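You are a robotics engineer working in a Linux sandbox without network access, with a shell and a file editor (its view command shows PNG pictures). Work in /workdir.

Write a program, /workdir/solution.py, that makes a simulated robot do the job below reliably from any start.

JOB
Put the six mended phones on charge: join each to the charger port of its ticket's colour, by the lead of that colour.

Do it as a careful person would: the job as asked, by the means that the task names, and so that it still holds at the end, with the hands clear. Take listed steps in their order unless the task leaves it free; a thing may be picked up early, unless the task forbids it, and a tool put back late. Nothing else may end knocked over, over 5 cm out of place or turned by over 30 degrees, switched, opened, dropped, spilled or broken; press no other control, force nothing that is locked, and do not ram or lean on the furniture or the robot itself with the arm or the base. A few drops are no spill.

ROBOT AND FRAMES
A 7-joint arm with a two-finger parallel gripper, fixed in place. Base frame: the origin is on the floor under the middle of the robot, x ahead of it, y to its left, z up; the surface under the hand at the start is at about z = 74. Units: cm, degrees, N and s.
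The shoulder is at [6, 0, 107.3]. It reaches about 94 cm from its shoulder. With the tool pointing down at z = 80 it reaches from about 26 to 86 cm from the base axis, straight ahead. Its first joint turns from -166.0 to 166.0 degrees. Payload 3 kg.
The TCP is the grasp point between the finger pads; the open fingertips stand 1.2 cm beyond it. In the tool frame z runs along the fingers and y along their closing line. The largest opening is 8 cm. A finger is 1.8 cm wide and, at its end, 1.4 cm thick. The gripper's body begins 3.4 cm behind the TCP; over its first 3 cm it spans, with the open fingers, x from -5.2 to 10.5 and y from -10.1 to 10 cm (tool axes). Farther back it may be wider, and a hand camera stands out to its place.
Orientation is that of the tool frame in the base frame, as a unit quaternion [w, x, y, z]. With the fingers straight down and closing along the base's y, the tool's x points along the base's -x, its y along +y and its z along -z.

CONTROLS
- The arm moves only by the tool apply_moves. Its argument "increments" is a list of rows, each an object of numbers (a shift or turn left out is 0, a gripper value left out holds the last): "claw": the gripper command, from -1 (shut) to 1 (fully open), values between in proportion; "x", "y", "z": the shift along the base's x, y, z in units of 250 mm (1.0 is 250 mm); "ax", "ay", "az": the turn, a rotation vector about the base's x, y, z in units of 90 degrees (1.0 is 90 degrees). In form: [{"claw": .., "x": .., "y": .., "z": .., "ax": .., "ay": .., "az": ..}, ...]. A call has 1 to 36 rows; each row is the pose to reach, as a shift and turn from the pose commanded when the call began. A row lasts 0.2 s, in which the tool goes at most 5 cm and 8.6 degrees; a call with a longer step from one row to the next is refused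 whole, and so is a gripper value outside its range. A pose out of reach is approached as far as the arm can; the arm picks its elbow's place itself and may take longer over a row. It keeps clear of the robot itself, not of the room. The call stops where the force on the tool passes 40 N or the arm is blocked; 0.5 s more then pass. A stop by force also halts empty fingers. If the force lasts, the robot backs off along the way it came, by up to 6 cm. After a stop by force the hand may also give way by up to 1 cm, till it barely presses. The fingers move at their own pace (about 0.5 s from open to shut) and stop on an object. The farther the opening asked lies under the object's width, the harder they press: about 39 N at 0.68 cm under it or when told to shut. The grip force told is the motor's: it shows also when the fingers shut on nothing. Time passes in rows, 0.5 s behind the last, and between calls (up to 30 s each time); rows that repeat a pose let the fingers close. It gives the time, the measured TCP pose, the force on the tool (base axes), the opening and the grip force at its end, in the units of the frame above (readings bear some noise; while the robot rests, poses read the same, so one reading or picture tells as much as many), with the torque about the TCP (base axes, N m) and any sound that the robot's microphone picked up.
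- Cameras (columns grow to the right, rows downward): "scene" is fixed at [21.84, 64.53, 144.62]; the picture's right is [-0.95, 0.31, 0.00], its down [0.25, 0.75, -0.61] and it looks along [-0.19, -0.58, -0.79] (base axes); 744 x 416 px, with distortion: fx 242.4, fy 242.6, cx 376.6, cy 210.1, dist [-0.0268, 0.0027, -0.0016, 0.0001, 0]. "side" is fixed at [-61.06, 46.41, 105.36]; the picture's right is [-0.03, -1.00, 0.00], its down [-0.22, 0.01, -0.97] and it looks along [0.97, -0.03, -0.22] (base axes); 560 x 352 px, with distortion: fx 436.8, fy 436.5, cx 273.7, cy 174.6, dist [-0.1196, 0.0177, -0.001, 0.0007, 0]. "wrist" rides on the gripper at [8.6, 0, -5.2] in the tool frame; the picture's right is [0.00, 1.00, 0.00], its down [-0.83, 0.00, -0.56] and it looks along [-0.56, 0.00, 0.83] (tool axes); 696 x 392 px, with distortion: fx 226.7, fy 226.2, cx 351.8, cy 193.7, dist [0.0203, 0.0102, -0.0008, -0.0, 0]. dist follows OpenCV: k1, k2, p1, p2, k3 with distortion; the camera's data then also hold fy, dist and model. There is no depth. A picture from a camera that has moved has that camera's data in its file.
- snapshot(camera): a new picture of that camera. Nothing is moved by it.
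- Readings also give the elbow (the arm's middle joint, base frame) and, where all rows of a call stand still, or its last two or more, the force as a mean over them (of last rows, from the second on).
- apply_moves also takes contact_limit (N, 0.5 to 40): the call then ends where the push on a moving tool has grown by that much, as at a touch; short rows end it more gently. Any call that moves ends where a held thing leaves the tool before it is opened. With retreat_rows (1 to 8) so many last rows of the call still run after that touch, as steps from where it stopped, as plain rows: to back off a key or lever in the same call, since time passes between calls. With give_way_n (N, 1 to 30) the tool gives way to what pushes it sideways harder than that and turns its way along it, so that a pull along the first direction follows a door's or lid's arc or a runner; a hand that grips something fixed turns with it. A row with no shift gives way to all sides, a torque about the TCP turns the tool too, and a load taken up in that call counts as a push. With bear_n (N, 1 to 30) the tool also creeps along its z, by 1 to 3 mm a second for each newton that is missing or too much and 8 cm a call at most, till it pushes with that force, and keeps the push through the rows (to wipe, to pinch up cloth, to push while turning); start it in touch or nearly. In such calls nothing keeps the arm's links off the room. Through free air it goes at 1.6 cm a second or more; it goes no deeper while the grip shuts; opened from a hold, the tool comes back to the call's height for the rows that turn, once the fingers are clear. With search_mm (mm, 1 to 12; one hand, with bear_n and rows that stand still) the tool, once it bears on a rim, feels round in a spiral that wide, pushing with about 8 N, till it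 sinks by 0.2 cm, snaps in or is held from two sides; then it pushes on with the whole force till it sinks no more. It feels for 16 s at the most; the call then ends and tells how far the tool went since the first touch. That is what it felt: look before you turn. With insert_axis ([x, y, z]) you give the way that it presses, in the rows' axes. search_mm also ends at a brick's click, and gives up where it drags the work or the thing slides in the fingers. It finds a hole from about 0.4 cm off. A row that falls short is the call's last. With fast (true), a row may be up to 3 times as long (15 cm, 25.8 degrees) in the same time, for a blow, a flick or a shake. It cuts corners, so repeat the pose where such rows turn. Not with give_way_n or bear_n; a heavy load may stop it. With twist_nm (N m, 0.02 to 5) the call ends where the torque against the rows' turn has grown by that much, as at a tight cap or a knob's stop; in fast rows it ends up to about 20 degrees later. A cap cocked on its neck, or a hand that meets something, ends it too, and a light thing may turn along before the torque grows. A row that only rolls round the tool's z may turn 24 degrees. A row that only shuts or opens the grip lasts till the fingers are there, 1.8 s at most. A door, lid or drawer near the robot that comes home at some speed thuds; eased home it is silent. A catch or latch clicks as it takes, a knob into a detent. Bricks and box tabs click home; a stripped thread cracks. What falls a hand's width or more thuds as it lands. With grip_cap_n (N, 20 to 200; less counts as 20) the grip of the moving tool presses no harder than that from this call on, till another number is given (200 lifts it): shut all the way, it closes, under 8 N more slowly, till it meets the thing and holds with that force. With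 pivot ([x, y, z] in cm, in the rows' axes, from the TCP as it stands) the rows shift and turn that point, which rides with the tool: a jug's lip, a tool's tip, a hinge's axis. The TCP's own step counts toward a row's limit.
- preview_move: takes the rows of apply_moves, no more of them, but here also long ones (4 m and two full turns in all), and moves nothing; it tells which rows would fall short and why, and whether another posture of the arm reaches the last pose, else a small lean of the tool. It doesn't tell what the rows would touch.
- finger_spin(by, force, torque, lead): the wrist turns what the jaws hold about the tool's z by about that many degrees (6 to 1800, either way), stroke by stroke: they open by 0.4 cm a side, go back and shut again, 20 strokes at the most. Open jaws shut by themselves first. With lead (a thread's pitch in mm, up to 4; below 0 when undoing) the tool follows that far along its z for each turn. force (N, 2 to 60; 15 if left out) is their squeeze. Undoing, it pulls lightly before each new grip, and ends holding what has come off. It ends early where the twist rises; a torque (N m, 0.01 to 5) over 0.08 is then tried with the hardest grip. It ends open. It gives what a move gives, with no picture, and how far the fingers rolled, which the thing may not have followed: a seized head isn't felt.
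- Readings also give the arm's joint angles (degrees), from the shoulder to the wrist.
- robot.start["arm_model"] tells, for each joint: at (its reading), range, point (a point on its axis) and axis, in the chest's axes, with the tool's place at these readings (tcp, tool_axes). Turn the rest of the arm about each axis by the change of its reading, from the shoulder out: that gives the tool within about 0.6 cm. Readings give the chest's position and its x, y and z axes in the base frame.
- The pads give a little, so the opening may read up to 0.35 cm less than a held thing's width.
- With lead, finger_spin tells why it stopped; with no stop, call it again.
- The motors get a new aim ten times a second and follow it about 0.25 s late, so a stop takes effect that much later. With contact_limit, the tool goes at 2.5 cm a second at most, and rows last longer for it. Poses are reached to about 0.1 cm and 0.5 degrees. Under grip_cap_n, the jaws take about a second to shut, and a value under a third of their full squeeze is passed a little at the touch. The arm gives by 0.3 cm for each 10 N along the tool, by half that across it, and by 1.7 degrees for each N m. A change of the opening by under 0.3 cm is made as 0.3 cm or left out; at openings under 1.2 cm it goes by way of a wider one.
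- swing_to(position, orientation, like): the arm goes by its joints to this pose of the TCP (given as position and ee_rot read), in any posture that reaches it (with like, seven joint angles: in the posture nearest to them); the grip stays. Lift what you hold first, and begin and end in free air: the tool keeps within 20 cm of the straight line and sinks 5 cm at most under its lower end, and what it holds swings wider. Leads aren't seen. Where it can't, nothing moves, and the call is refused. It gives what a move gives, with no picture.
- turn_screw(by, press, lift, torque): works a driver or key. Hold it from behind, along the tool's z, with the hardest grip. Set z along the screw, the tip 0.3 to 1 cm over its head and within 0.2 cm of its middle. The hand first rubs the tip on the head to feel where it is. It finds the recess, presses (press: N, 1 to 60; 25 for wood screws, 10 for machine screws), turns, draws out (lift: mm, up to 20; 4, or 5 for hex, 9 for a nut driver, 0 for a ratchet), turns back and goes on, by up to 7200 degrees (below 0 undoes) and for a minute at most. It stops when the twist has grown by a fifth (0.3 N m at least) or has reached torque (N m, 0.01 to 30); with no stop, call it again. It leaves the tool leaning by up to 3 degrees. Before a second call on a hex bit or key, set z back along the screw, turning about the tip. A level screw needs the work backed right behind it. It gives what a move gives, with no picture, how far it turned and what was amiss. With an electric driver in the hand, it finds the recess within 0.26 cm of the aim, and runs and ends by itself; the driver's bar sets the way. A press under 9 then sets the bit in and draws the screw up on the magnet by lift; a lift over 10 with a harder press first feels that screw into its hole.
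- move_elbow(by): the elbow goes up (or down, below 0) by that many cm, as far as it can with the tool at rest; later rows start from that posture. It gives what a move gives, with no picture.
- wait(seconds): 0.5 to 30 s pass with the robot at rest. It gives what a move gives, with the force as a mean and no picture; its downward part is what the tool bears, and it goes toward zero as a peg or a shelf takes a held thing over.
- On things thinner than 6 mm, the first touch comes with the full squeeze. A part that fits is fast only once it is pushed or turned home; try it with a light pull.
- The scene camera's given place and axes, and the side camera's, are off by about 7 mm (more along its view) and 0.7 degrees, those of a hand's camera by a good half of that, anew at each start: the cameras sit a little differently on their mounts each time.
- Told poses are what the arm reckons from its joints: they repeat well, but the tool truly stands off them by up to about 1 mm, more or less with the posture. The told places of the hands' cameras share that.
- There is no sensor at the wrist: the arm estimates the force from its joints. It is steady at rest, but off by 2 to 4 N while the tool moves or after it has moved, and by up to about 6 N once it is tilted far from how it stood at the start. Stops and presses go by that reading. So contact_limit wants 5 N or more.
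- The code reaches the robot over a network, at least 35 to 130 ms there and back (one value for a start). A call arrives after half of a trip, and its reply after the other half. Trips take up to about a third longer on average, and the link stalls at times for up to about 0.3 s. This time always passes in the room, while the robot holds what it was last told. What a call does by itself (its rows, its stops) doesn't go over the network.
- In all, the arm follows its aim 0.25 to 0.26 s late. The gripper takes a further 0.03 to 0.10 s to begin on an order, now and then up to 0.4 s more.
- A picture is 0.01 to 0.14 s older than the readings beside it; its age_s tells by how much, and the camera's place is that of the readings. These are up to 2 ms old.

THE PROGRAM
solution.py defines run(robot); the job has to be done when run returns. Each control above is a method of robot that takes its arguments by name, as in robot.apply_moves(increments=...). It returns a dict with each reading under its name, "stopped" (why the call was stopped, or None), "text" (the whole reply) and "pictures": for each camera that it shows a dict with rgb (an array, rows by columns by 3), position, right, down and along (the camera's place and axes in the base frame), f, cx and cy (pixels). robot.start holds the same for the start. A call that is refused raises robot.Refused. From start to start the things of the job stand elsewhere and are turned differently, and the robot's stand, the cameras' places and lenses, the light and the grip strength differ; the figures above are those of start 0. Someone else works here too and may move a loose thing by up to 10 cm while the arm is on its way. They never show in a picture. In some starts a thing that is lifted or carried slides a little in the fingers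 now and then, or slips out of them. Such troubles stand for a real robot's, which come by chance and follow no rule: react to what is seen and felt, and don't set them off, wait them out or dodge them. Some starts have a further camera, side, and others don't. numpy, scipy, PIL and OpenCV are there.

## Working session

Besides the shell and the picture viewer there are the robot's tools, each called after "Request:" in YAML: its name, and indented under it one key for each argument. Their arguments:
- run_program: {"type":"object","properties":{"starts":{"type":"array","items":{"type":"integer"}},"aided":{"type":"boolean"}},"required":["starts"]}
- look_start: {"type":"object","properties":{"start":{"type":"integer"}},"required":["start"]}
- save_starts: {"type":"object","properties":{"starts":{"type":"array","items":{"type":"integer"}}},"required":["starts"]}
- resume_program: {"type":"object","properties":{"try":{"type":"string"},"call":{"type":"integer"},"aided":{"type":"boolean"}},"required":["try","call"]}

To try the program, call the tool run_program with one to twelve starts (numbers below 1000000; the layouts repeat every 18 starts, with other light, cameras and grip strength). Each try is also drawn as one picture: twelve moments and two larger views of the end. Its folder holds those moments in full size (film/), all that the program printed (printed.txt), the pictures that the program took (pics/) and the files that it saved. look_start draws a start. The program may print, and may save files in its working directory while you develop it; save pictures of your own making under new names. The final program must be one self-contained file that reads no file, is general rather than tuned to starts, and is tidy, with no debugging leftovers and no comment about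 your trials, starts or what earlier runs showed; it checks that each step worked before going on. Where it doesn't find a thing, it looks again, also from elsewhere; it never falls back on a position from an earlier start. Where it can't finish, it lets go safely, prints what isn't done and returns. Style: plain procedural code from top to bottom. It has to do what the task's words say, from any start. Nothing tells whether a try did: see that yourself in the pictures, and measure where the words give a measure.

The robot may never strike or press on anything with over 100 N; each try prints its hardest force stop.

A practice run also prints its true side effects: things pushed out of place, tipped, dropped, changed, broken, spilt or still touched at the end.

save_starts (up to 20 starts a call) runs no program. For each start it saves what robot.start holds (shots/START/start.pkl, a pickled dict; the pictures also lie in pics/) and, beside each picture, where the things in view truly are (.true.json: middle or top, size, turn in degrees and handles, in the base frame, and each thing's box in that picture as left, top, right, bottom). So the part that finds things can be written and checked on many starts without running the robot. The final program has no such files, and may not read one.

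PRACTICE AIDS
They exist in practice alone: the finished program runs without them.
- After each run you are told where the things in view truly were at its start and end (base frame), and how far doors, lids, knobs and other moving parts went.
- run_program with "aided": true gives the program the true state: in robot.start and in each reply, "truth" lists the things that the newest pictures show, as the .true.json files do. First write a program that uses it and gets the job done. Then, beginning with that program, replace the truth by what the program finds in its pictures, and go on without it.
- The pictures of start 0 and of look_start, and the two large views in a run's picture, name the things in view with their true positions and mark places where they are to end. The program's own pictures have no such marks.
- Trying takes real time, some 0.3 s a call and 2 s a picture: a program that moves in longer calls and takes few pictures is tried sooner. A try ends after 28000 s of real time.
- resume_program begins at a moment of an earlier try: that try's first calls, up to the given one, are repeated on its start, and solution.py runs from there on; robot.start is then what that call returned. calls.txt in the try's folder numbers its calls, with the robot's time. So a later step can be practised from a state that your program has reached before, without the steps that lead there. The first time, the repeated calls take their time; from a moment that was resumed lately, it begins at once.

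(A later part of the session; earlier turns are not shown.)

View /workdir/v/wrist.png

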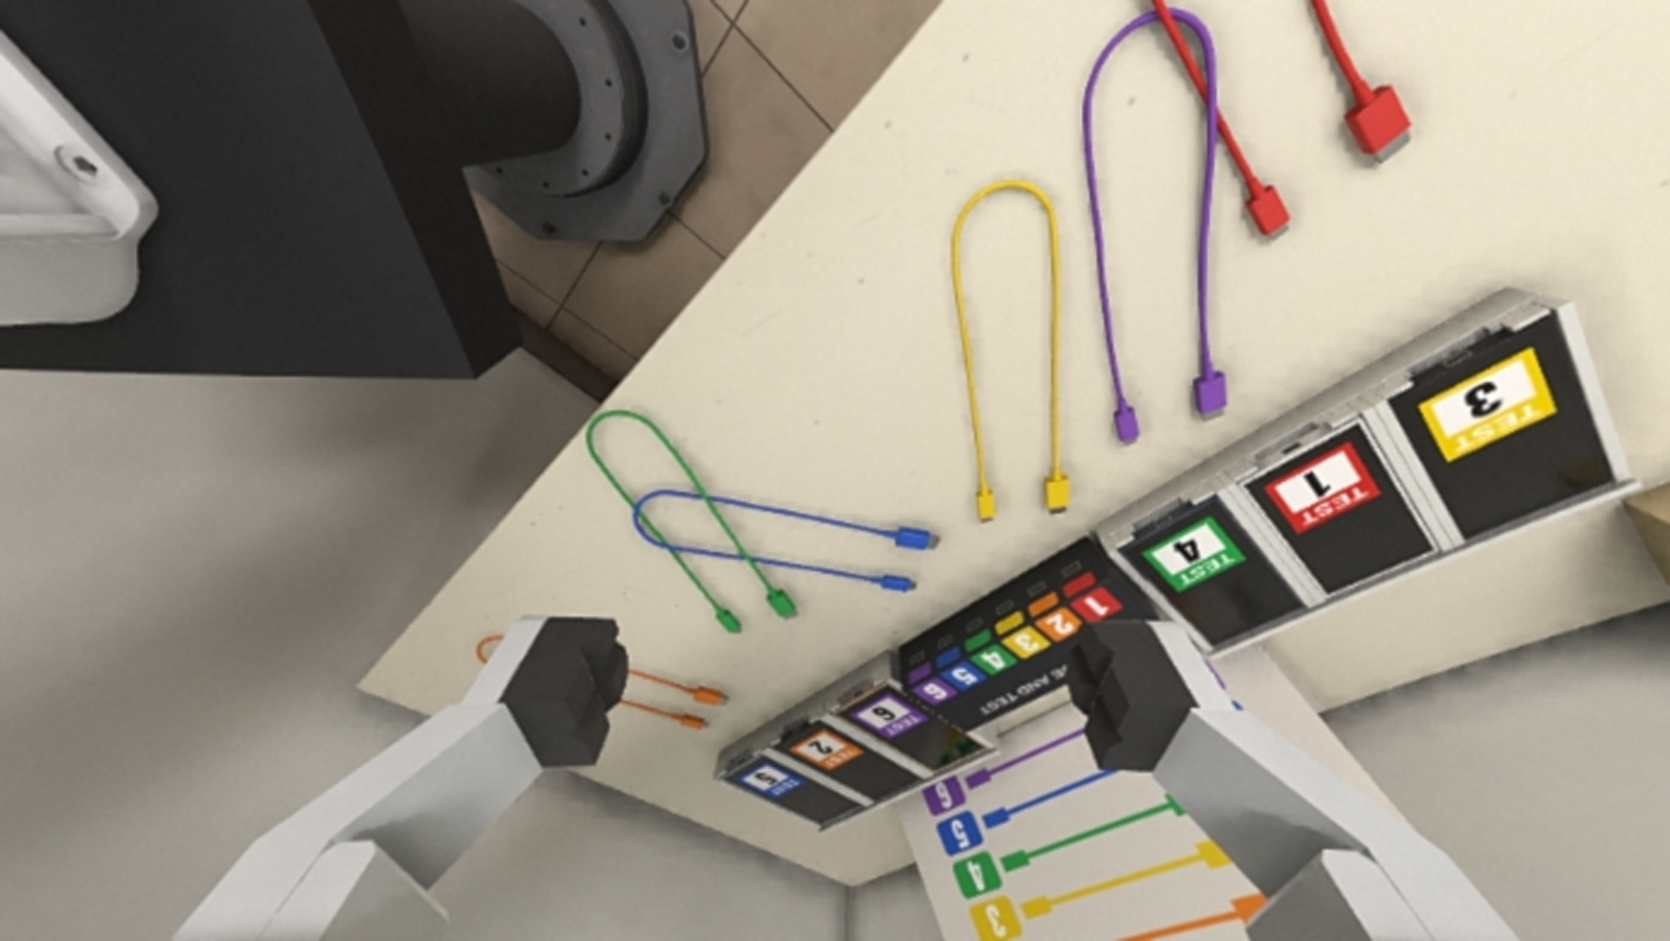

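View /workdir/v/side.png

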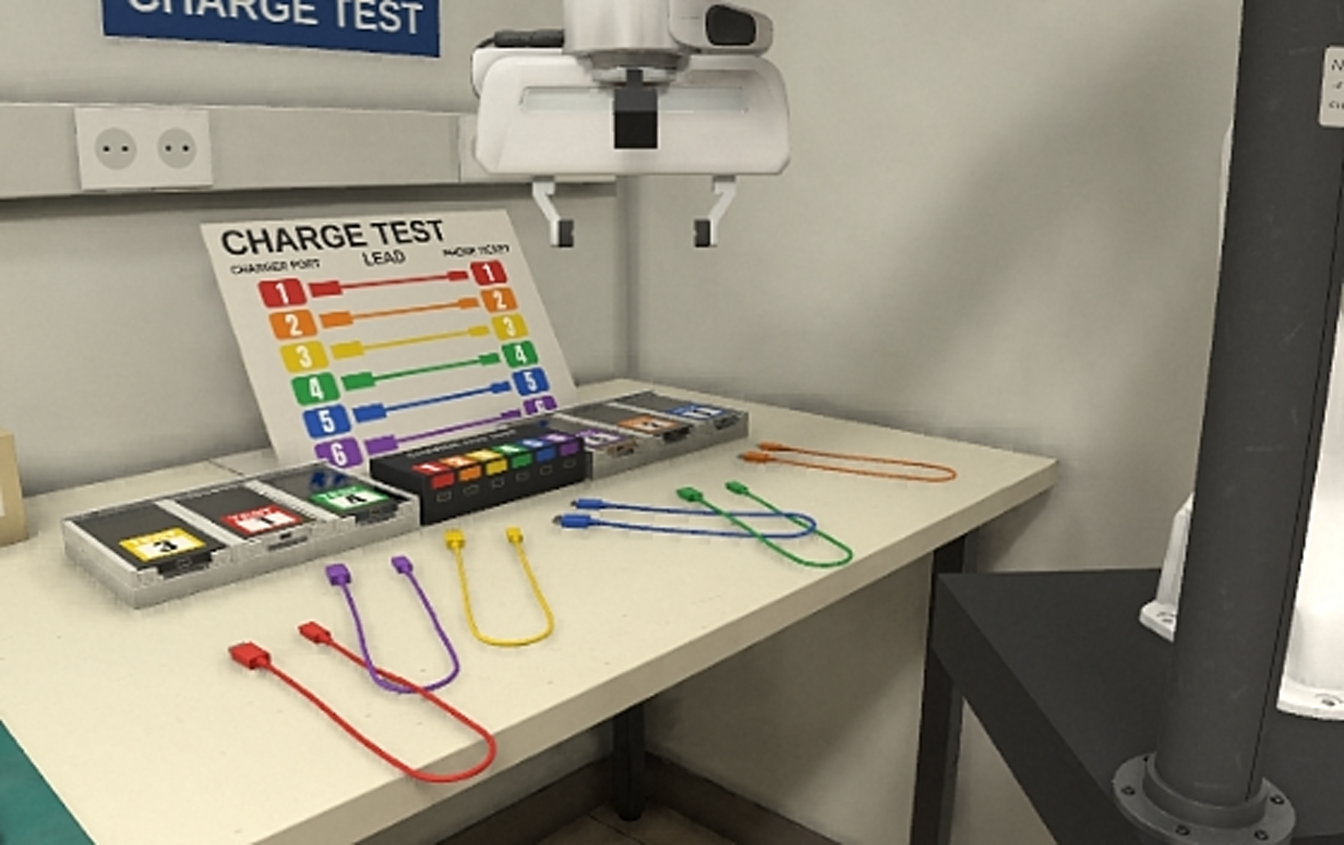

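View /workdir/v/all_scene0.png

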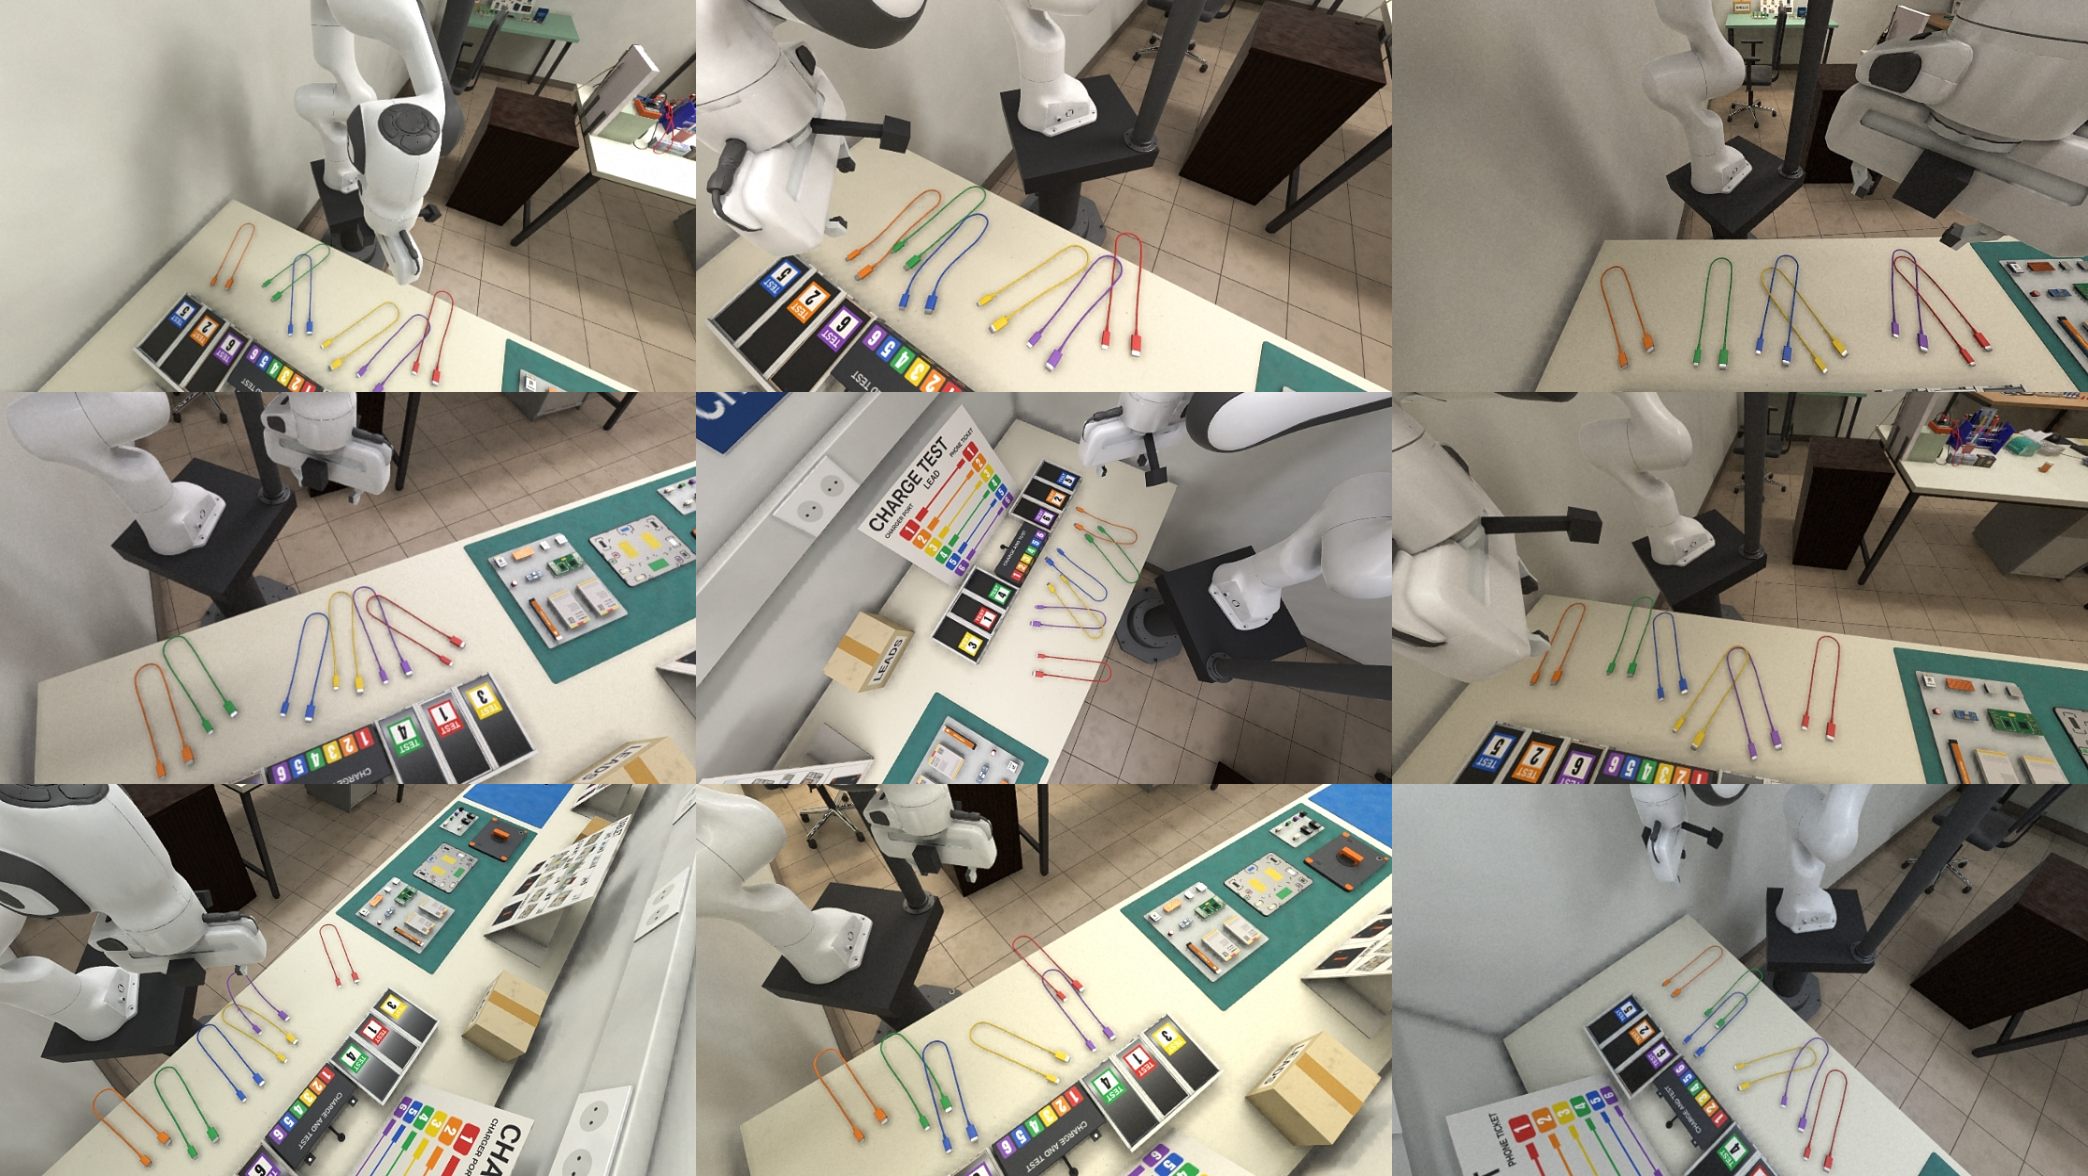

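View /workdir/v/all_wrist0.png

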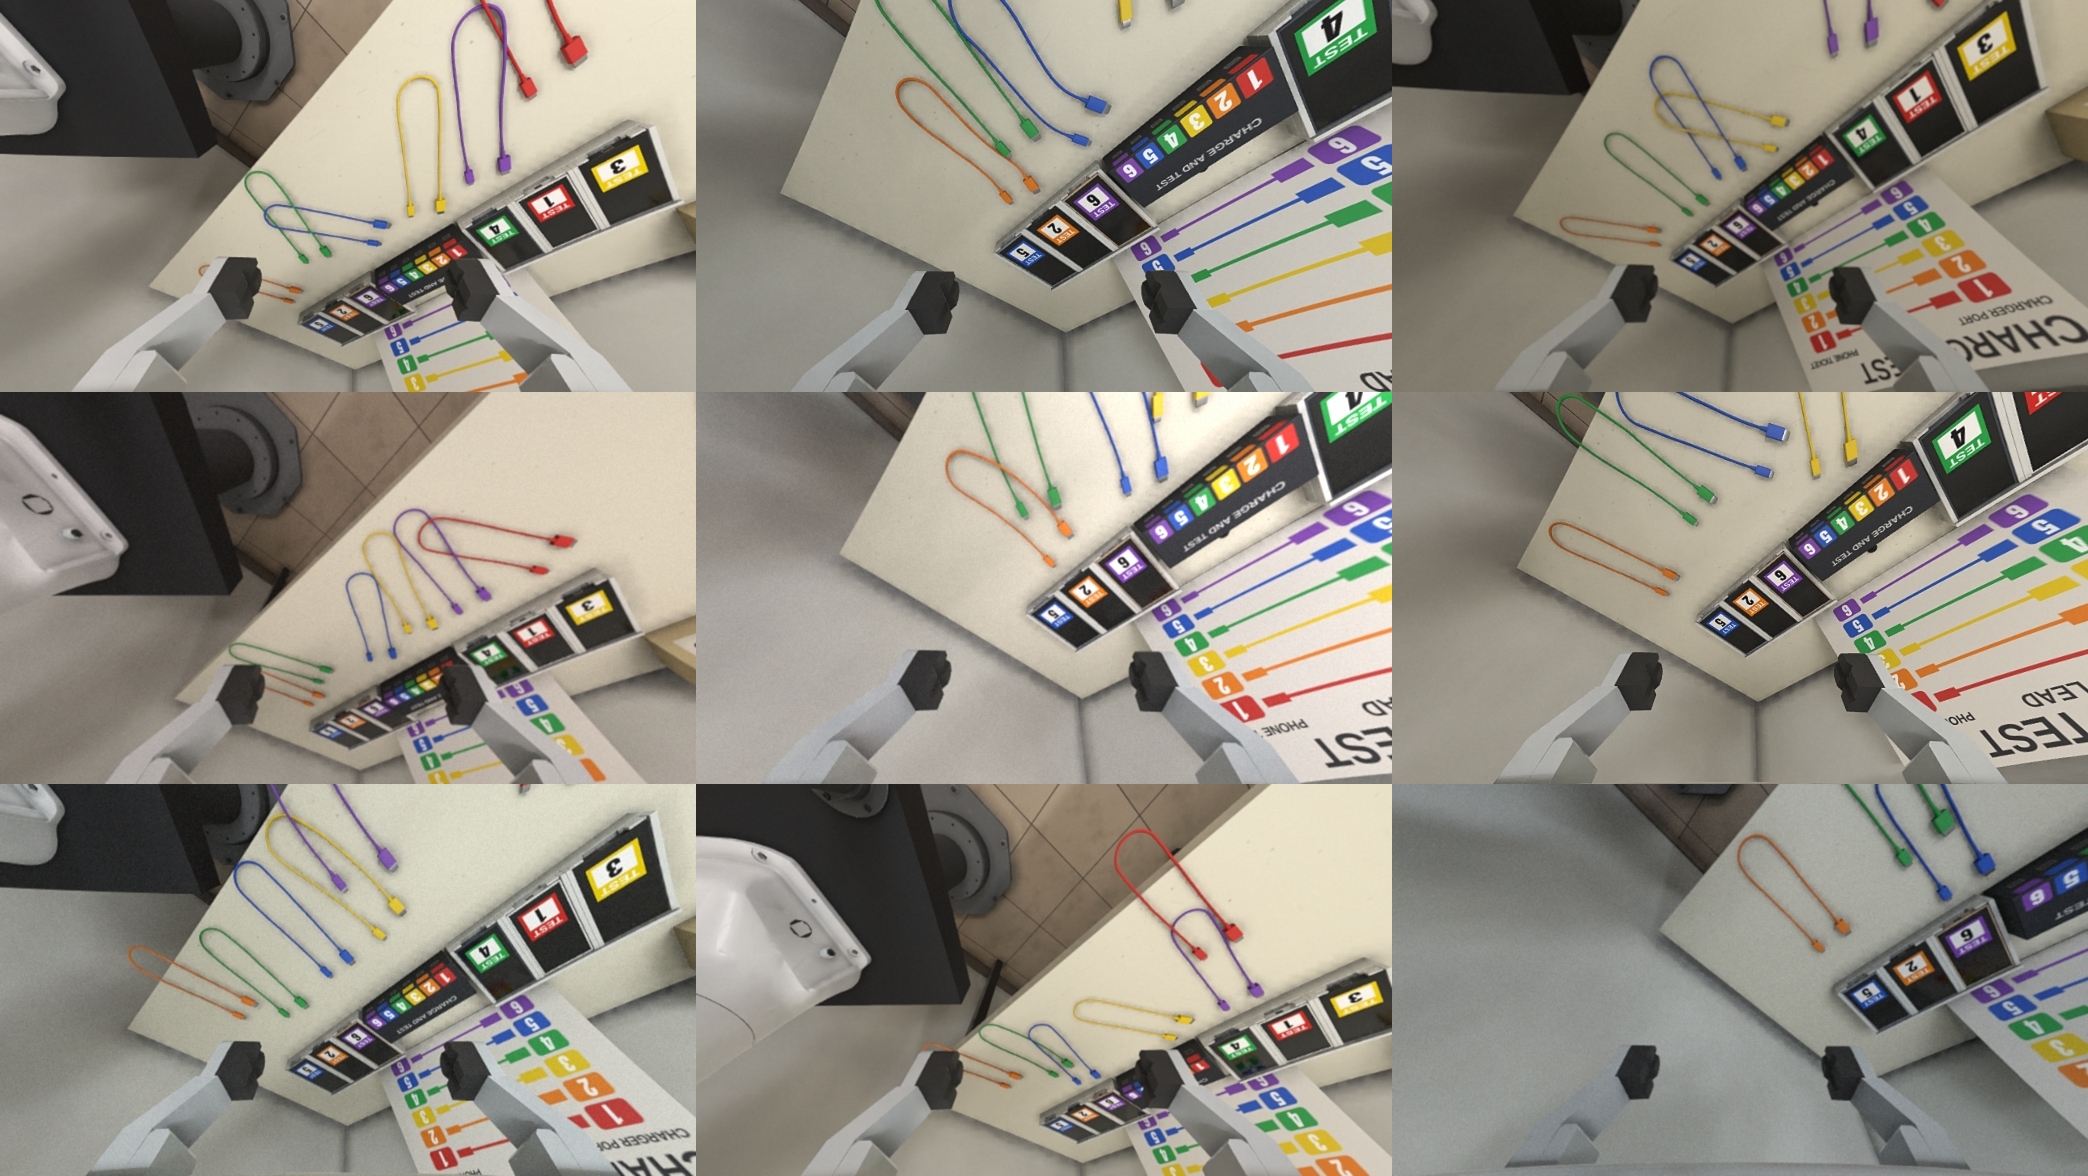

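View /workdir/v/all_wrist1.png

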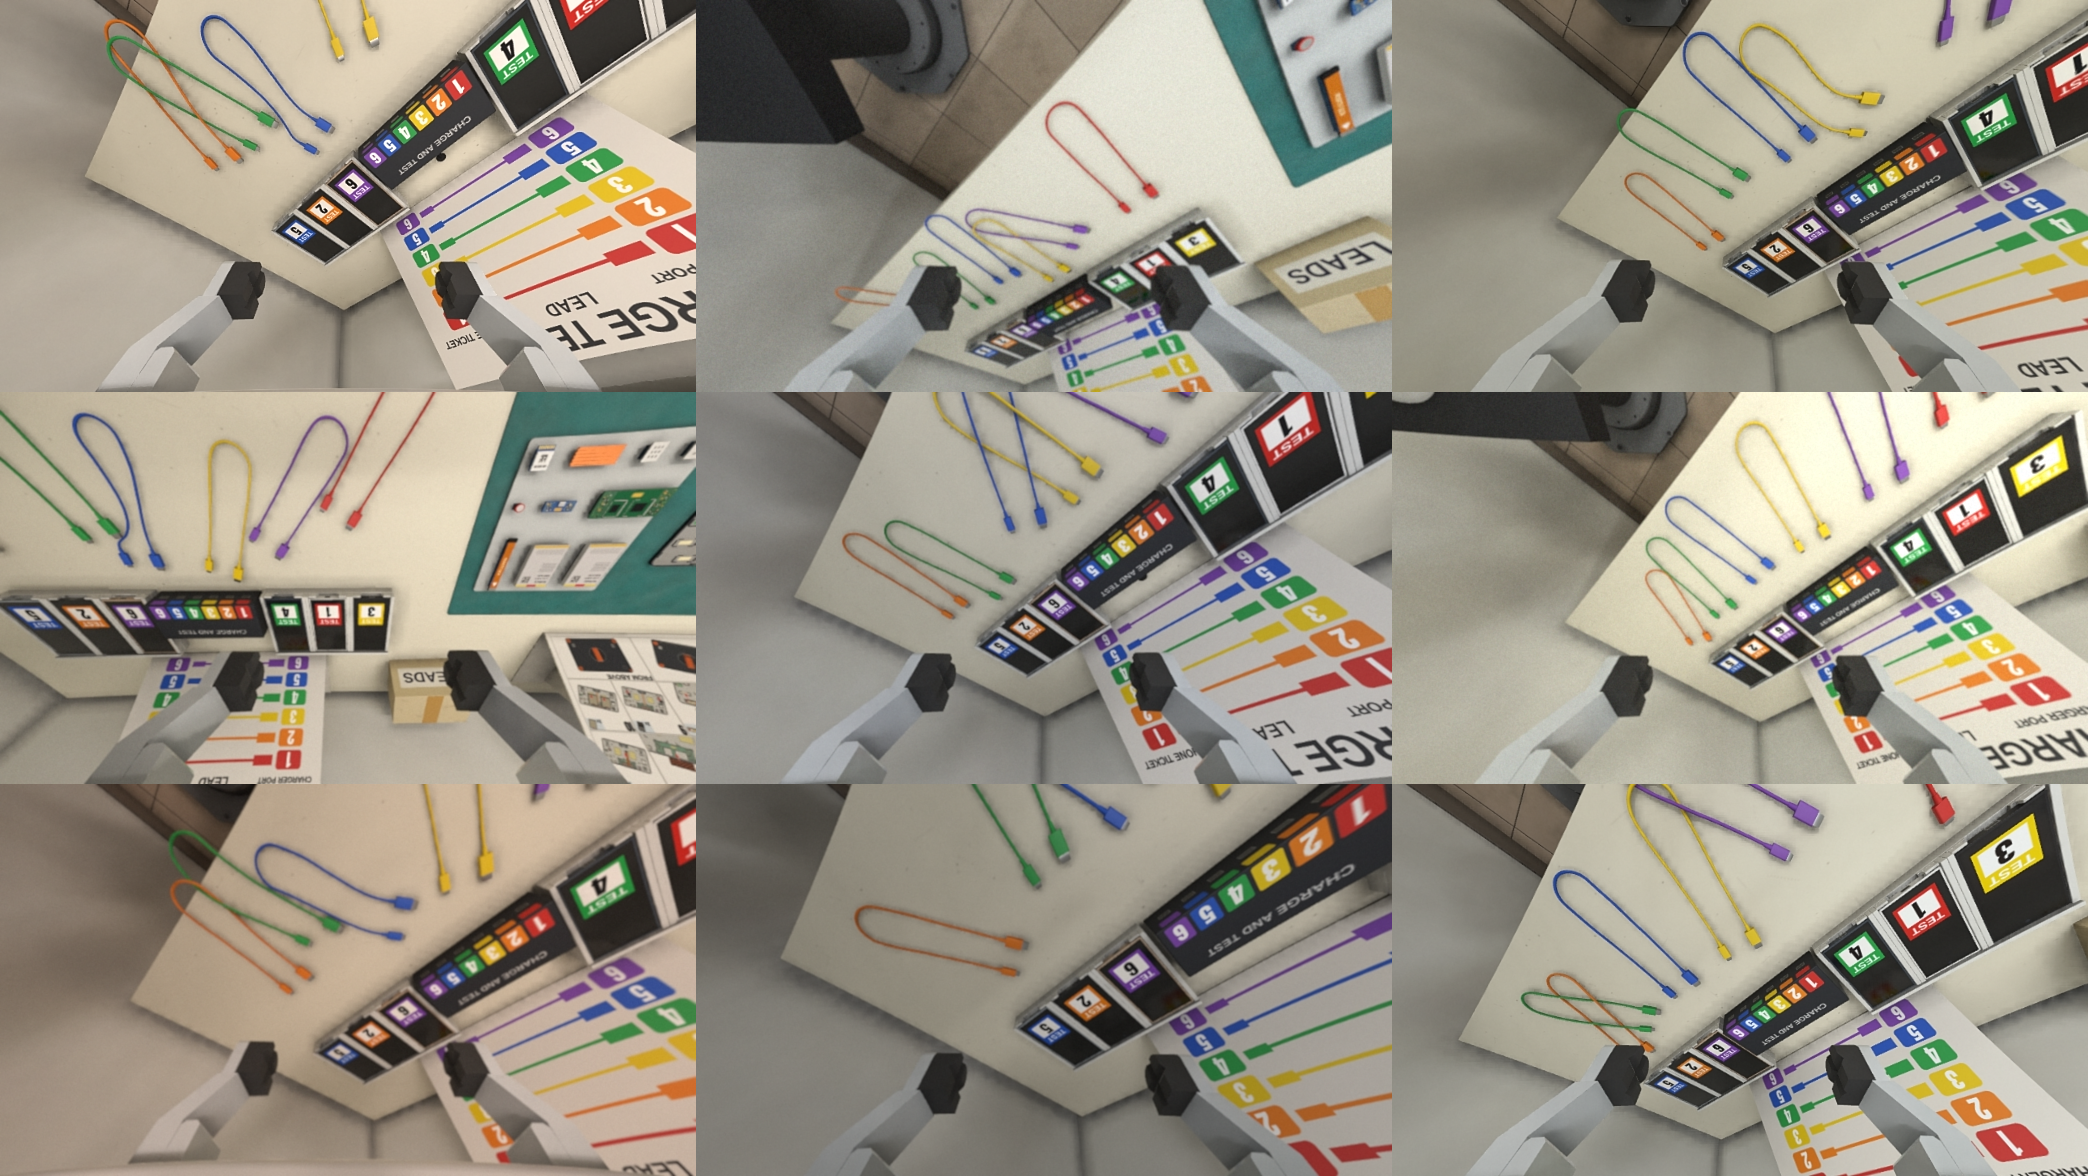

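```bash
cd /workdir; python3 -c "
import json,pickle,glob,numpy as np
names=set()
for s in range(18):
    d=pickle.load(open(f'shots/{s}/start.pkl','rb'))
    T={}
    for f in glob.glob(f'shots/{s}/pics/*.true.json'):
        for t in json.load(open(f))['things']: T[t['name']]=t; names.add(t['name'])
    w=d['pictures']['wrist']
    print(s,d['position'],d['ee_rot'],d['chest position'],'f',w['f'],w['dist'][:2], 'shoulder',d['arm_model']['point'][0])
    print('   ',' '.join(f\"{n.split()[0][0]}{n.split()[1][0]}({t['centre'][0]:.0f},{t['centre'][1]:.0f},{t['centre'][2]};{t['yaw']:.0f},{t['tilt']})\" for n,t in sorted(T.items()) if 'wide' in n))
print(names)
"
```

```text
0 [8.79, 45.76, 101.75] [0.0, 0.0, 1.0, 0.0] [0.01, 0.0, 107.29] f 226.7 [0.0203 0.0102] shoulder [6.0, 0.0, 0.0]
    wg(37,40,74.5;-66,88) wo(51,32,74.4;-27,90) wp(17,69,74.4;-65,90) wr(2,71,74.4;-41,90) wy(25,61,74.4;-77,90)
1 [40.28, 38.86, 101.67] [0.0, 0.0, 1.0, 0.0] [-0.02, 0.0, 107.3] f 226.7 [0.0203 0.0102] shoulder [6.0, 0.0, 0.0]
    wg(42,36,74.4;-55,90) wo(51,36,74.4;-60,90) wp(19,60,74.4;-51,90) wr(5,61,74.4;-27,90) wy(27,52,74.4;-68,90)
2 [16.71, 50.71, 109.69] [0.0, 0.0, 1.0, 0.0] [0.0, 0.01, 107.29] f 226.7 [0.0203 0.0102] shoulder [6.0, 0.0, 0.0]
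    wg(37,41,74.4;-48,90) wo(46,29,74.4;-10,90) wp(7,69,74.4;-67,90) wr(-2,78,74.4;-35,90) wy(20,56,74.4;-13,90)
3 [0.65, 43.83, 102.32] [0.001, 0.0, 1.0, 0.001] [0.0, 0.0, 107.3] f 226.7 [0.0203 0.0102] shoulder [6.0, 0.0, 0.0]
    wg(37,38,74.4;-26,90) wo(48,35,74.4;-36,90) wp(16,67,74.4;-44,90) wr(6,76,74.4;-11,90) wy(23,59,74.4;-59,90)
4 [35.06, 39.44, 107.14] [0.0, 0.0, 1.0, 0.0] [-0.01, -0.0, 107.3] f 226.7 [0.0203 0.0102] shoulder [6.0, 0.0, 0.0]
    wg(36,41,74.4;-68,90) wo(41,42,74.4;-50,90) wp(13,66,74.4;-25,90) wr(-1,70,74.4;-24,90) wy(23,58,74.4;-71,90)
5 [32.09, 39.42, 108.3] [0.0, -0.001, 1.0, 0.0] [0.0, -0.01, 107.3] f 226.7 [0.0203 0.0102] shoulder [6.0, 0.0, 0.0]
    wg(32,33,74.4;-36,90) wo(47,24,74.4;-32,90) wp(13,64,74.4;-20,90) wr(3,69,74.4;-56,90) wy(26,55,74.4;-66,90)
6 [15.16, 45.0, 105.7] [0.0, -0.001, 1.0, 0.001] [-0.03, 0.01, 107.3] f 226.7 [0.0203 0.0102] shoulder [6.0, 0.0, 0.0]
    wg(38,34,74.4;-54,90) wo(38,23,74.4;-38,90) wp(11,50,74.4;-45,90) wr(1,71,74.4;-77,90) wy(18,52,74.4;-44,90)
7 [-2.91, 37.95, 101.34] [0.0, 0.0, 1.0, 0.0] [-0.01, -0.01, 107.3] f 226.7 [0.0203 0.0102] shoulder [6.0, 0.0, 0.0]
    wg(34,42,74.4;-48,90) wo(39,30,74.4;-34,90) wp(13,74,74.4;-45,90) wr(2,65,74.4;-40,90) wy(20,64,74.4;-14,90)
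8 [39.36, 16.44, 106.86] [-0.002, 0.001, 1.0, 0.001] [-0.01, -0.0, 107.29] f 226.7 [0.0203 0.0102] shoulder [6.0, 0.0, 0.0]
    wg(31,43,74.4;-39,90) wo(45,34,74.4;-43,90) wp(8,69,74.4;-19,90) wr(2,77,74.4;-21,90) wy(23,60,74.4;-66,90)
9 [32.11, 45.83, 108.42] [0.0, 0.0, 1.0, -0.001] [-0.01, -0.0, 107.28] f 226.7 [0.0203 0.0102] shoulder [6.0, 0.0, 0.0]
    wg(35,31,74.4;-33,90) wo(41,24,74.5;-59,88) wp(8,59,74.4;-44,90) wr(3,73,74.4;-72,90) wy(22,49,74.4;-67,90)
10 [10.95, 52.91, 101.94] [0.0, -0.001, 1.0, 0.002] [-0.01, -0.0, 107.29] f 226.7 [0.0203 0.0102] shoulder [6.0, 0.0, 0.0]
    wg(57,38,74.4;-60,90) wo(58,24,74.4;-17,90) wp(33,59,74.4;-15,90) wr(24,70,74.4;-45,90) wy(45,56,74.4;-41,90)
11 [33.73, 36.86, 105.56] [0.0, 0.0, 1.0, 0.0] [0.02, -0.01, 107.29] f 226.7 [0.0203 0.0102] shoulder [6.0, 0.0, 0.0]
    wg(46,36,74.4;-34,90) wo(61,31,74.4;-51,90) wp(23,67,74.4;-68,90) wr(13,61,74.4;-44,90) wy(33,55,74.4;-6,90)
12 [38.04, 28.55, 106.6] [0.0, 0.0, 1.0, 0.0] [-0.0, 0.01, 107.28] f 226.7 [0.0203 0.0102] shoulder [6.0, 0.0, 0.0]
    wg(43,-12,74.4;-76,90) wo(46,-32,74.4;-68,90) wp(48,16,74.4;-128,90) wr(42,29,74.4;-122,90) wy(52,7,74.4;-111,90)
13 [33.83, 44.55, 106.11] [0.0, -0.002, 1.0, 0.0] [-0.01, 0.01, 107.29] f 226.7 [0.0203 0.0102] shoulder [6.0, 0.0, 0.0]
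    wg(49,37,74.4;-34,90) wo(54,27,74.4;-47,90) wp(21,61,74.4;-21,90) wr(13,62,74.4;-48,90) wy(30,51,74.4;-32,90)
14 [23.0, 44.55, 110.09] [0.0, 0.0, 1.0, 0.0] [-0.0, -0.0, 107.31] f 226.7 [0.0203 0.0102] shoulder [6.0, 0.0, 0.0]
    wg(47,42,74.4;-52,90) wo(58,35,74.4;-70,90) wp(20,70,74.4;-54,90) wr(10,76,74.4;-49,90) wy(30,59,74.4;-53,90)
15 [29.87, 40.62, 101.92] [0.0, 0.0, 1.0, 0.0] [-0.0, -0.01, 107.31] f 226.7 [0.0203 0.0102] shoulder [6.0, 0.0, 0.0]
    wg(34,37,74.4;-29,90) wo(43,32,74.4;-44,90) wp(17,66,74.4;-75,90) wr(2,70,74.4;-34,90) wy(26,58,74.4;-66,90)
16 [37.47, 41.63, 99.62] [0.0, -0.001, 1.0, 0.0] [0.02, -0.01, 107.3] f 226.7 [0.0203 0.0102] shoulder [6.0, 0.0, 0.0]
    wg(31,42,74.4;-62,90) wo(43,36,74.4;-15,90) wp(17,69,74.4;-80,90) wr(7,79,74.4;-48,90) wy(22,61,74.4;-43,90)
17 [28.24, 47.04, 101.06] [0.0, 0.0, 1.0, 0.0] [-0.02, 0.01, 107.31] f 226.7 [0.0203 0.0102] shoulder [6.0, 0.0, 0.0]
    wg(49,30,74.4;-15,90) wo(59,27,74.4;-59,90) wp(19,54,74.4;-22,90) wr(15,73,74.4;-41,90) wy(34,49,74.4;-60,90)
{'orange lead', 'slim purple plug', 'green lead', 'wide green plug', 'slim red plug', 'purple lead', 'slim green plug', 'blue lead', 'wide orange plug', 'wide purple plug', 'yellow lead', 'slim orange plug', 'wide yellow plug', 'slim yellow plug', 'wide red plug', 'red lead'}
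```

```bash
cd /workdir; cat > lib0.py <<'E'
import numpy as np, cv2, json, pickle
from scipy.spatial.transform import Rotation as Rot
def camof(p):
    R=np.array([p['right'],p['down'],p['along']],float)
    u,s,vt=np.linalg.svd(R); R=u@vt
    K=np.array([[p['f'],0,p['cx']],[0,p.get('fy',p['f']),p['cy']],[0,0,1.]])
    return dict(R=R,t=np.array(p['position'],float),K=K,d=np.array(p.get('dist',[0]*5),float))
def rays(c,uv):
    n=cv2.undistortPoints(np.array(uv,float).reshape(-1,1,2),c['K'],c['d']).reshape(-1,2)
    return np.c_[n,np.ones(len(n))]@c['R']
def onz(c,uv,z):
    r=rays(c,uv); return c['t']+r*((z-c['t'][2])/r[:,2])[:,None]
def proj(c,P):
    q=(np.array(P,float).reshape(-1,3)-c['t'])@c['R'].T
    return cv2.projectPoints(q,np.zeros(3),np.zeros(3),c['K'],c['d'])[0].reshape(-1,2)
def tri(cs,uvs):
    A=np.zeros((3,3));b=np.zeros(3)
    for c,uv in zip(cs,uvs):
        r=rays(c,[uv])[0]; r/=np.linalg.norm(r); M=np.eye(3)-np.outer(r,r); A+=M; b+=M@c['t']
    return np.linalg.solve(A,b)
E
python3 -c "
from lib0 import *
d=pickle.load(open('shots/0/start.pkl','rb'))
w=camof(d['pictures']['wrist']); s=camof(d['pictures']['side'])
for a,b in [((1097,605),(428,467)),((932,692),(562,436)),((1072,568),(444,496)),((917,657),(570,464)),((1490,400),(160,545)),((765,780),(695,412))]:
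    print(tri([w,s],[np.array(a)/2.4,np.array(b)/2.4]), onz(w,[np.array(a)/2.4],77.5))
"
```

```text
[30.76689794 64.03733165 80.01862373] [[33.58273767 65.67367017 77.5       ]]
[40.46738822 52.63766181 80.54325402] [[45.20366493 53.69281421 77.5       ]]
[29.20549842 62.53628031 77.79979444] [[29.53602605 62.78519125 77.5       ]]
[39.68137719 51.76349228 77.82612198] [[40.16149477 51.96131827 77.5       ]]
[15.32114444 82.63432773 78.10911334] [[15.65288158 83.46165462 77.5       ]]
[57.56136838 37.82561326 79.07202142] [[60.85988211 37.23056284 77.5       ]]
```

```bash
cd /workdir; cat > mv0.py <<'E'
import numpy as np, cv2, pickle, time
from scipy.spatial.transform import Rotation as Rot
S={}
def rot_of(r):
    w,x,y,z=r['ee_rot']; return Rot.from_quat([x,y,z,w])
def down(yaw,pitch=0.0,roll=0.0):
    return Rot.from_euler('z',yaw,degrees=True)*Rot.from_euler('y',-pitch,degrees=True)*Rot.from_euler('x',roll,degrees=True)*Rot.from_quat([0,1,0,0])
def init(robot):
    S['robot']=robot; S['r']=robot.start; S['p']=np.array(robot.start['position']); S['R']=rot_of(robot.start); S['log']=[]
def go(p=None,R=None,claw=None,step=4.0,turn=7.5,hold=0,**kw):
    p0,R0=S['p'],S['R']
    p=p0 if p is None else np.array(p,float); R=R0 if R is None else R
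    d=p-p0; rv=(R*R0.inv()).as_rotvec(degrees=True)
    n=max(1,int(np.ceil(np.linalg.norm(d)/step)),int(np.ceil(np.linalg.norm(rv)/turn)))
    if n+hold>36:
        go(p0+d/2,Rot.from_rotvec(rv/2,degrees=True)*R0,claw,step,turn,0,**kw)
        return go(p,R,claw,step,turn,hold,**kw)
    rows=[]
    for i in list(range(1,n+1))+[n]*hold:
        a=d*i/n/25; b=rv*i/n/90
        row=dict(x=a[0],y=a[1],z=a[2],ax=b[0],ay=b[1],az=b[2])
        row={k:float(v) for k,v in row.items()}
        if claw is not None: row['claw']=float(claw)
        rows.append(row)
    r=S['robot'].apply_moves(increments=rows,**kw)
    S['r']=r
    if r['stopped']:
        S['p']=np.array(r['position']); S['R']=rot_of(r); print('STOP',r['stopped'])
    else: S['p']=p; S['R']=R
    return r
def snap(name,cam='wrist'):
    r=S['robot'].snapshot(camera=cam)
    pic=dict(r['pictures'][cam]); pic['reading']={k:v for k,v in S['r'].items() if k!='pictures'}; pic['cmd']=(S['p'].copy(),S['R'].as_quat())
    pickle.dump(pic,open(name+'.pkl','wb'))
    return pic
E
cat mv0.py > solution.py; cat >> solution.py <<'E'
def run(robot):
    init(robot)
    yaw=44.2
    n=np.array([np.cos(np.radians(yaw)),np.sin(np.radians(yaw)),0]); l=np.array([-n[1],n[0],0]); Z=np.array([0,0,1.])
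    O=np.array([34.44,57.15,0])
    t=time.time()
    r=go(O-14*n+100*Z,down(yaw)); print(r['text'],list(r['pictures']),time.time()-t); print(r.keys())
    t=time.time()
    p=snap('a0'); print(time.time()-t)
    r=robot.snapshot(camera='wrist'); print(r['text'], r.keys())
    k=0
    for a,b,z,pitch in [(-6,0,86,0),(-4,0,80,0),(-2.5,0,78,0),(-2.5,6,78,0),(-2.5,15,78,0),(-2.5,23,78,0),(-2.5,32,78,0),(-6,23,86,0),(-6,-23,86,0),(-2.5,-32,78,0),(-2.5,-23,78,0),(-2.5,-15,78,0),(-2.5,-7,78,0),(-3,0,82,-20),(2,0,88,-25),(2,23,88,-25)]:
        k+=1
        r=go(O+a*n+b*l+z*Z,down(yaw,pitch)); print(k,r['position'],S['p'].round(2),r['contact_force'],r['joint angles'])
        snap(f'a{k}')
    go(O-10*n+95*Z,down(yaw),claw=-1); snap('closed'); snap('closed_side','side'); snap('closed_scene','scene')
E
```

```text
(no output)
```

Request:
run_program:
  starts: [0]
  aided: true

```text
start 0: the program ran to its end; ended at 26 s after 39 calls; force stops 0; side effects: none; picture: runs/002_start0/film.png
truly, at the start (base frame, cm): yellow lead middle [13.6, 55.9, 74.2]; wide yellow plug middle [24.9, 61.3, 74.4], turned -77.0 degrees; slim yellow plug middle [26.0, 56.2, 74.3], turned -77.0 degrees; red lead middle [-4.4, 61.1, 74.3]; wide red plug middle [2.2, 71.4, 74.4], turned -41.0 degrees; slim red plug middle [6.0, 68.1, 74.3], turned -45.0 degrees; green lead middle [27.2, 32.8, 74.3]; wide green plug middle [37.1, 40.1, 74.5], turned -66.0 degrees; slim green plug middle [39.5, 35.2, 74.3], turned -65.0 degrees; purple lead middle [6.7, 62.3, 74.3]; wide purple plug middle [16.8, 69.3, 74.4], turned -65.0 degrees; slim purple plug middle [19.1, 64.6, 74.3], turned -65.0 degrees; orange lead middle [47.8, 19.9, 74.2]; wide orange plug middle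 [50.9, 31.9, 74.4], turned -27.0 degrees; slim orange plug middle [55.5, 29.6, 74.3], turned -27.0 degrees; blue lead middle [29.5, 38.5, 74.3]
truly, at the end (base frame, cm): yellow lead middle [13.6, 55.9, 74.2]; wide yellow plug middle [24.9, 61.3, 74.4], turned -77.0 degrees; slim yellow plug middle [26.0, 56.2, 74.3], turned -77.0 degrees; red lead middle [-4.4, 61.1, 74.3]; wide red plug middle [2.2, 71.4, 74.4], turned -41.0 degrees; slim red plug middle [6.0, 68.1, 74.3], turned -45.0 degrees; green lead middle [27.2, 32.8, 74.3]; wide green plug middle [37.1, 40.1, 74.5], turned -66.0 degrees; slim green plug middle [39.5, 35.2, 74.3], turned -65.0 degrees; purple lead middle [6.7, 62.3, 74.3]; wide purple plug middle [16.8, 69.3, 74.4], turned -65.0 degrees; slim purple plug middle [19.1, 64.6, 74.3], turned -65.0 degrees; orange lead middle [47.8, 19.9, 74.2]; wide orange plug middle [50.9, 31.9, 74.4], turned -27.0 degrees; slim orange plug middle [55.5, 29.6, 74.3], turned -27.0 degrees; blue lead middle [29.5, 38.5, 74.3]
time_s: 1.8
position: [24.41, 47.43, 99.99]
ee_rot: [-0.002, -0.377, 0.926, 0.0]
contact_force: [0.2, -1.0, -0.4]
torque: [0.13, -0.05, -0.07]
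grip_width: 8.0
grasp_force: 0.1
joint angles: [61.5, -1.5, 7.2, 131.6, 0.5, 50.1, 24.0]
elbow: [8.61, 7.01, 139.1]
joints allow a turn about the tool's z of: [90.0, -230.0]
chest position: [0.01, -0.01, 107.29]
chest axes: [[1.0, 0.0, 0.0], [0.0, 1.0, 0.0001], [0.0, -0.0001, 1.0]] [] 0.833364725112915
dict_keys(['stopped', 'text', 'time_s', 'position', 'ee_rot', 'contact_force', 'torque', 'grip_width', 'grasp_force', 'joint angles', 'elbow', "joints allow a turn about the tool's z of", 'chest position', 'chest axes', 'truth', 'pictures'])
0.5228092670440674
taken dict_keys(['stopped', 'text', 'taken', 'truth', 'pictures'])
1 [30.08, 52.98, 85.94] [30.14 52.97 86.  ] [-0.9, -0.8, -0.1] [61.8, 23.7, 3.7, 120.4, -2.2, 36.1, 22.8]
2 [31.56, 54.32, 79.98] [31.57 54.36 80.  ] [0.0, -0.8, 0.3] [61.5, 33.3, 3.2, 115.3, -3.2, 31.6, 22.8]
3 [32.63, 55.34, 77.99] [32.65 55.41 78.  ] [0.6, -1.6, 0.5] [61.2, 37.6, 3.1, 111.3, -3.4, 31.4, 22.4]
4 [28.48, 59.69, 77.96] [28.46 59.71 78.  ] [0.6, -1.5, -0.1] [66.0, 40.6, 3.4, 105.6, -3.9, 34.1, 27.8]
5 [22.2, 66.11, 77.96] [22.19 66.16 78.  ] [2.3, -0.9, 0.4] [72.7, 46.5, 3.9, 94.1, -4.5, 39.7, 34.9]
6 [16.69, 71.93, 78.02] [16.61 71.9  78.  ] [0.8, -1.8, 0.2] [78.2, 54.2, 4.4, 79.3, -4.9, 46.9, 40.1]
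7 [10.37, 78.4, 78.03] [10.34 78.35 78.  ] [0.3, -0.6, -0.5] [84.3, 69.0, 4.7, 51.3, -5.1, 60.0, 44.5]
8 [14.15, 69.43, 86.03] [14.1  69.46 86.  ] [-0.8, -0.2, -0.1] [78.6, 40.8, 5.6, 90.7, -4.7, 48.7, 41.9]
9 [46.17, 36.49, 85.99] [46.17 36.48 86.  ] [-0.6, -0.7, -0.2] [44.4, 18.6, -2.1, 128.8, 1.6, 32.7, -3.1]
10 [54.97, 32.48, 78.0] [54.96 32.47 78.  ] [0.1, 1.0, 0.0] [36.0, 34.4, -2.3, 117.5, 3.0, 28.3, -12.7]
11 [48.73, 38.84, 77.96] [48.68 38.92 78.  ] [1.8, -1.3, 0.5] [45.8, 33.3, -3.3, 119.8, 3.8, 27.1, -4.3]
12 [43.18, 44.63, 78.01] [43.11 44.65 78.  ] [-0.2, -2.2, -1.5] [53.0, 33.7, -2.6, 119.0, 2.9, 27.5, 4.3]
13 [37.6, 50.45, 78.02] [37.53 50.39 78.  ] [0.7, -1.1, -0.8] [59.9, 35.2, -1.8, 115.9, 2.1, 29.1, 12.5]
14 [32.29, 55.02, 82.04] [32.29 55.06 82.  ] [0.1, -2.4, -0.6] [60.7, 40.1, 2.4, 95.8, 5.3, 63.2, 15.2]
15 [35.81, 58.53, 87.98] [35.87 58.54 88.  ] [-0.2, -1.4, -1.2] [59.1, 47.2, 2.6, 73.4, 5.1, 83.5, 15.6]
16 [24.47, 70.02, 87.92] [19.84 75.03 88.  ] [0.6, -0.7, -1.2] [69.7, 72.4, 7.2, 28.5, 4.9, 101.2, 29.2]
```

```bash
cd /workdir; ls -R runs/002_start0 | head -120; cat runs/002_start0/calls.txt | head; cat > view.py <<'E'
import sys,pickle,cv2,numpy as np
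def load(f):
    if f.endswith('.pkl'): return pickle.load(open(f,'rb'))['rgb'][:,:,::-1].copy()
    return cv2.imread(f)
if __name__=='__main__':
    out=sys.argv[1]; sc=float(sys.argv[2]); nc=int(sys.argv[3]); fs=sys.argv[4:]
    crop=None
    if fs[0].startswith('c='): crop=[int(v) for v in fs[0][2:].split(',')]; fs=fs[1:]
    ims=[]
    for f in fs:
        im=load(f)
        if crop: im=im[crop[1]:crop[3],crop[0]:crop[2]]
        im=cv2.resize(im,None,fx=sc,fy=sc,interpolation=cv2.INTER_CUBIC)
        if ims: im=cv2.resize(im,ims[0].shape[1::-1])
        cv2.putText(im,'/'.join(f.split('/')[1:])[:-4],(3,14),0,0.5,(255,0,255),1)
        ims.append(im)
    while len(ims)%nc: ims.append(ims[0]*0)
    cv2.imwrite(out,np.vstack([np.hstack(ims[i:i+nc]) for i in range(0,len(ims),nc)]))
E
R=runs/002_start0; python3 view.py v/a.png 1.45 2 $R/a0.pkl $R/a1.pkl $R/a2.pkl $R/a8.pkl $R/a14.pkl $R/a15.pkl;  python3 view.py v/b.png 2.8 1 $R/a3.pkl; python3 view.py v/c.png 2.8 1 $R/a6.pkl
```

```text
runs/002_start0:
a0.pkl
a1.pkl
a10.pkl
a11.pkl
a12.pkl
a13.pkl
a14.pkl
a15.pkl
a16.pkl
a2.pkl
a3.pkl
a4.pkl
a5.pkl
a6.pkl
a7.pkl
a8.pkl
a9.pkl
calls.txt
closed.pkl
closed_scene.pkl
closed_side.pkl
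film
film.png
pics
printed.txt
solution.py

runs/002_start0/film:
00_0s.png
01_5s.png
02_5s.png
03_12s.png
04_12s.png
05_17s.png
06_17s.png
07_23s.png
08_23s.png
09_26s.png
10_26s.png
11_26s.png

runs/002_start0/pics:
000_scene.json
000_scene.png
000_side.json
000_side.png
000_wrist.json
000_wrist.png
002_wrist.json
002_wrist.png
003_wrist.json
003_wrist.png
005_wrist.json
005_wrist.png
007_wrist.json
007_wrist.png
010_wrist.json
010_wrist.png
012_wrist.json
012_wrist.png
014_wrist.json
014_wrist.png
016_wrist.json
016_wrist.png
018_wrist.json
018_wrist.png
021_wrist.json
021_wrist.png
023_wrist.json
023_wrist.png
025_wrist.json
025_wrist.png
028_wrist.json
028_wrist.png
030_wrist.json
030_wrist.png
032_wrist.json
032_wrist.png
034_wrist.json
034_wrist.png
036_wrist.json
036_wrist.png
039_wrist.json
039_wrist.png
041_wrist.json
041_wrist.png
042_side.json
042_side.png
043_scene.json
043_scene.png
1 1.8 s apply_moves
2 1.8 s snapshot
3 1.9 s snapshot
4 3.4 s apply_moves
5 3.5 s snapshot
6 4.6 s apply_moves
7 4.6 s snapshot
8 5.4 s apply_moves
9 5.5 s snapshot
10 6.4 s apply_moves
```

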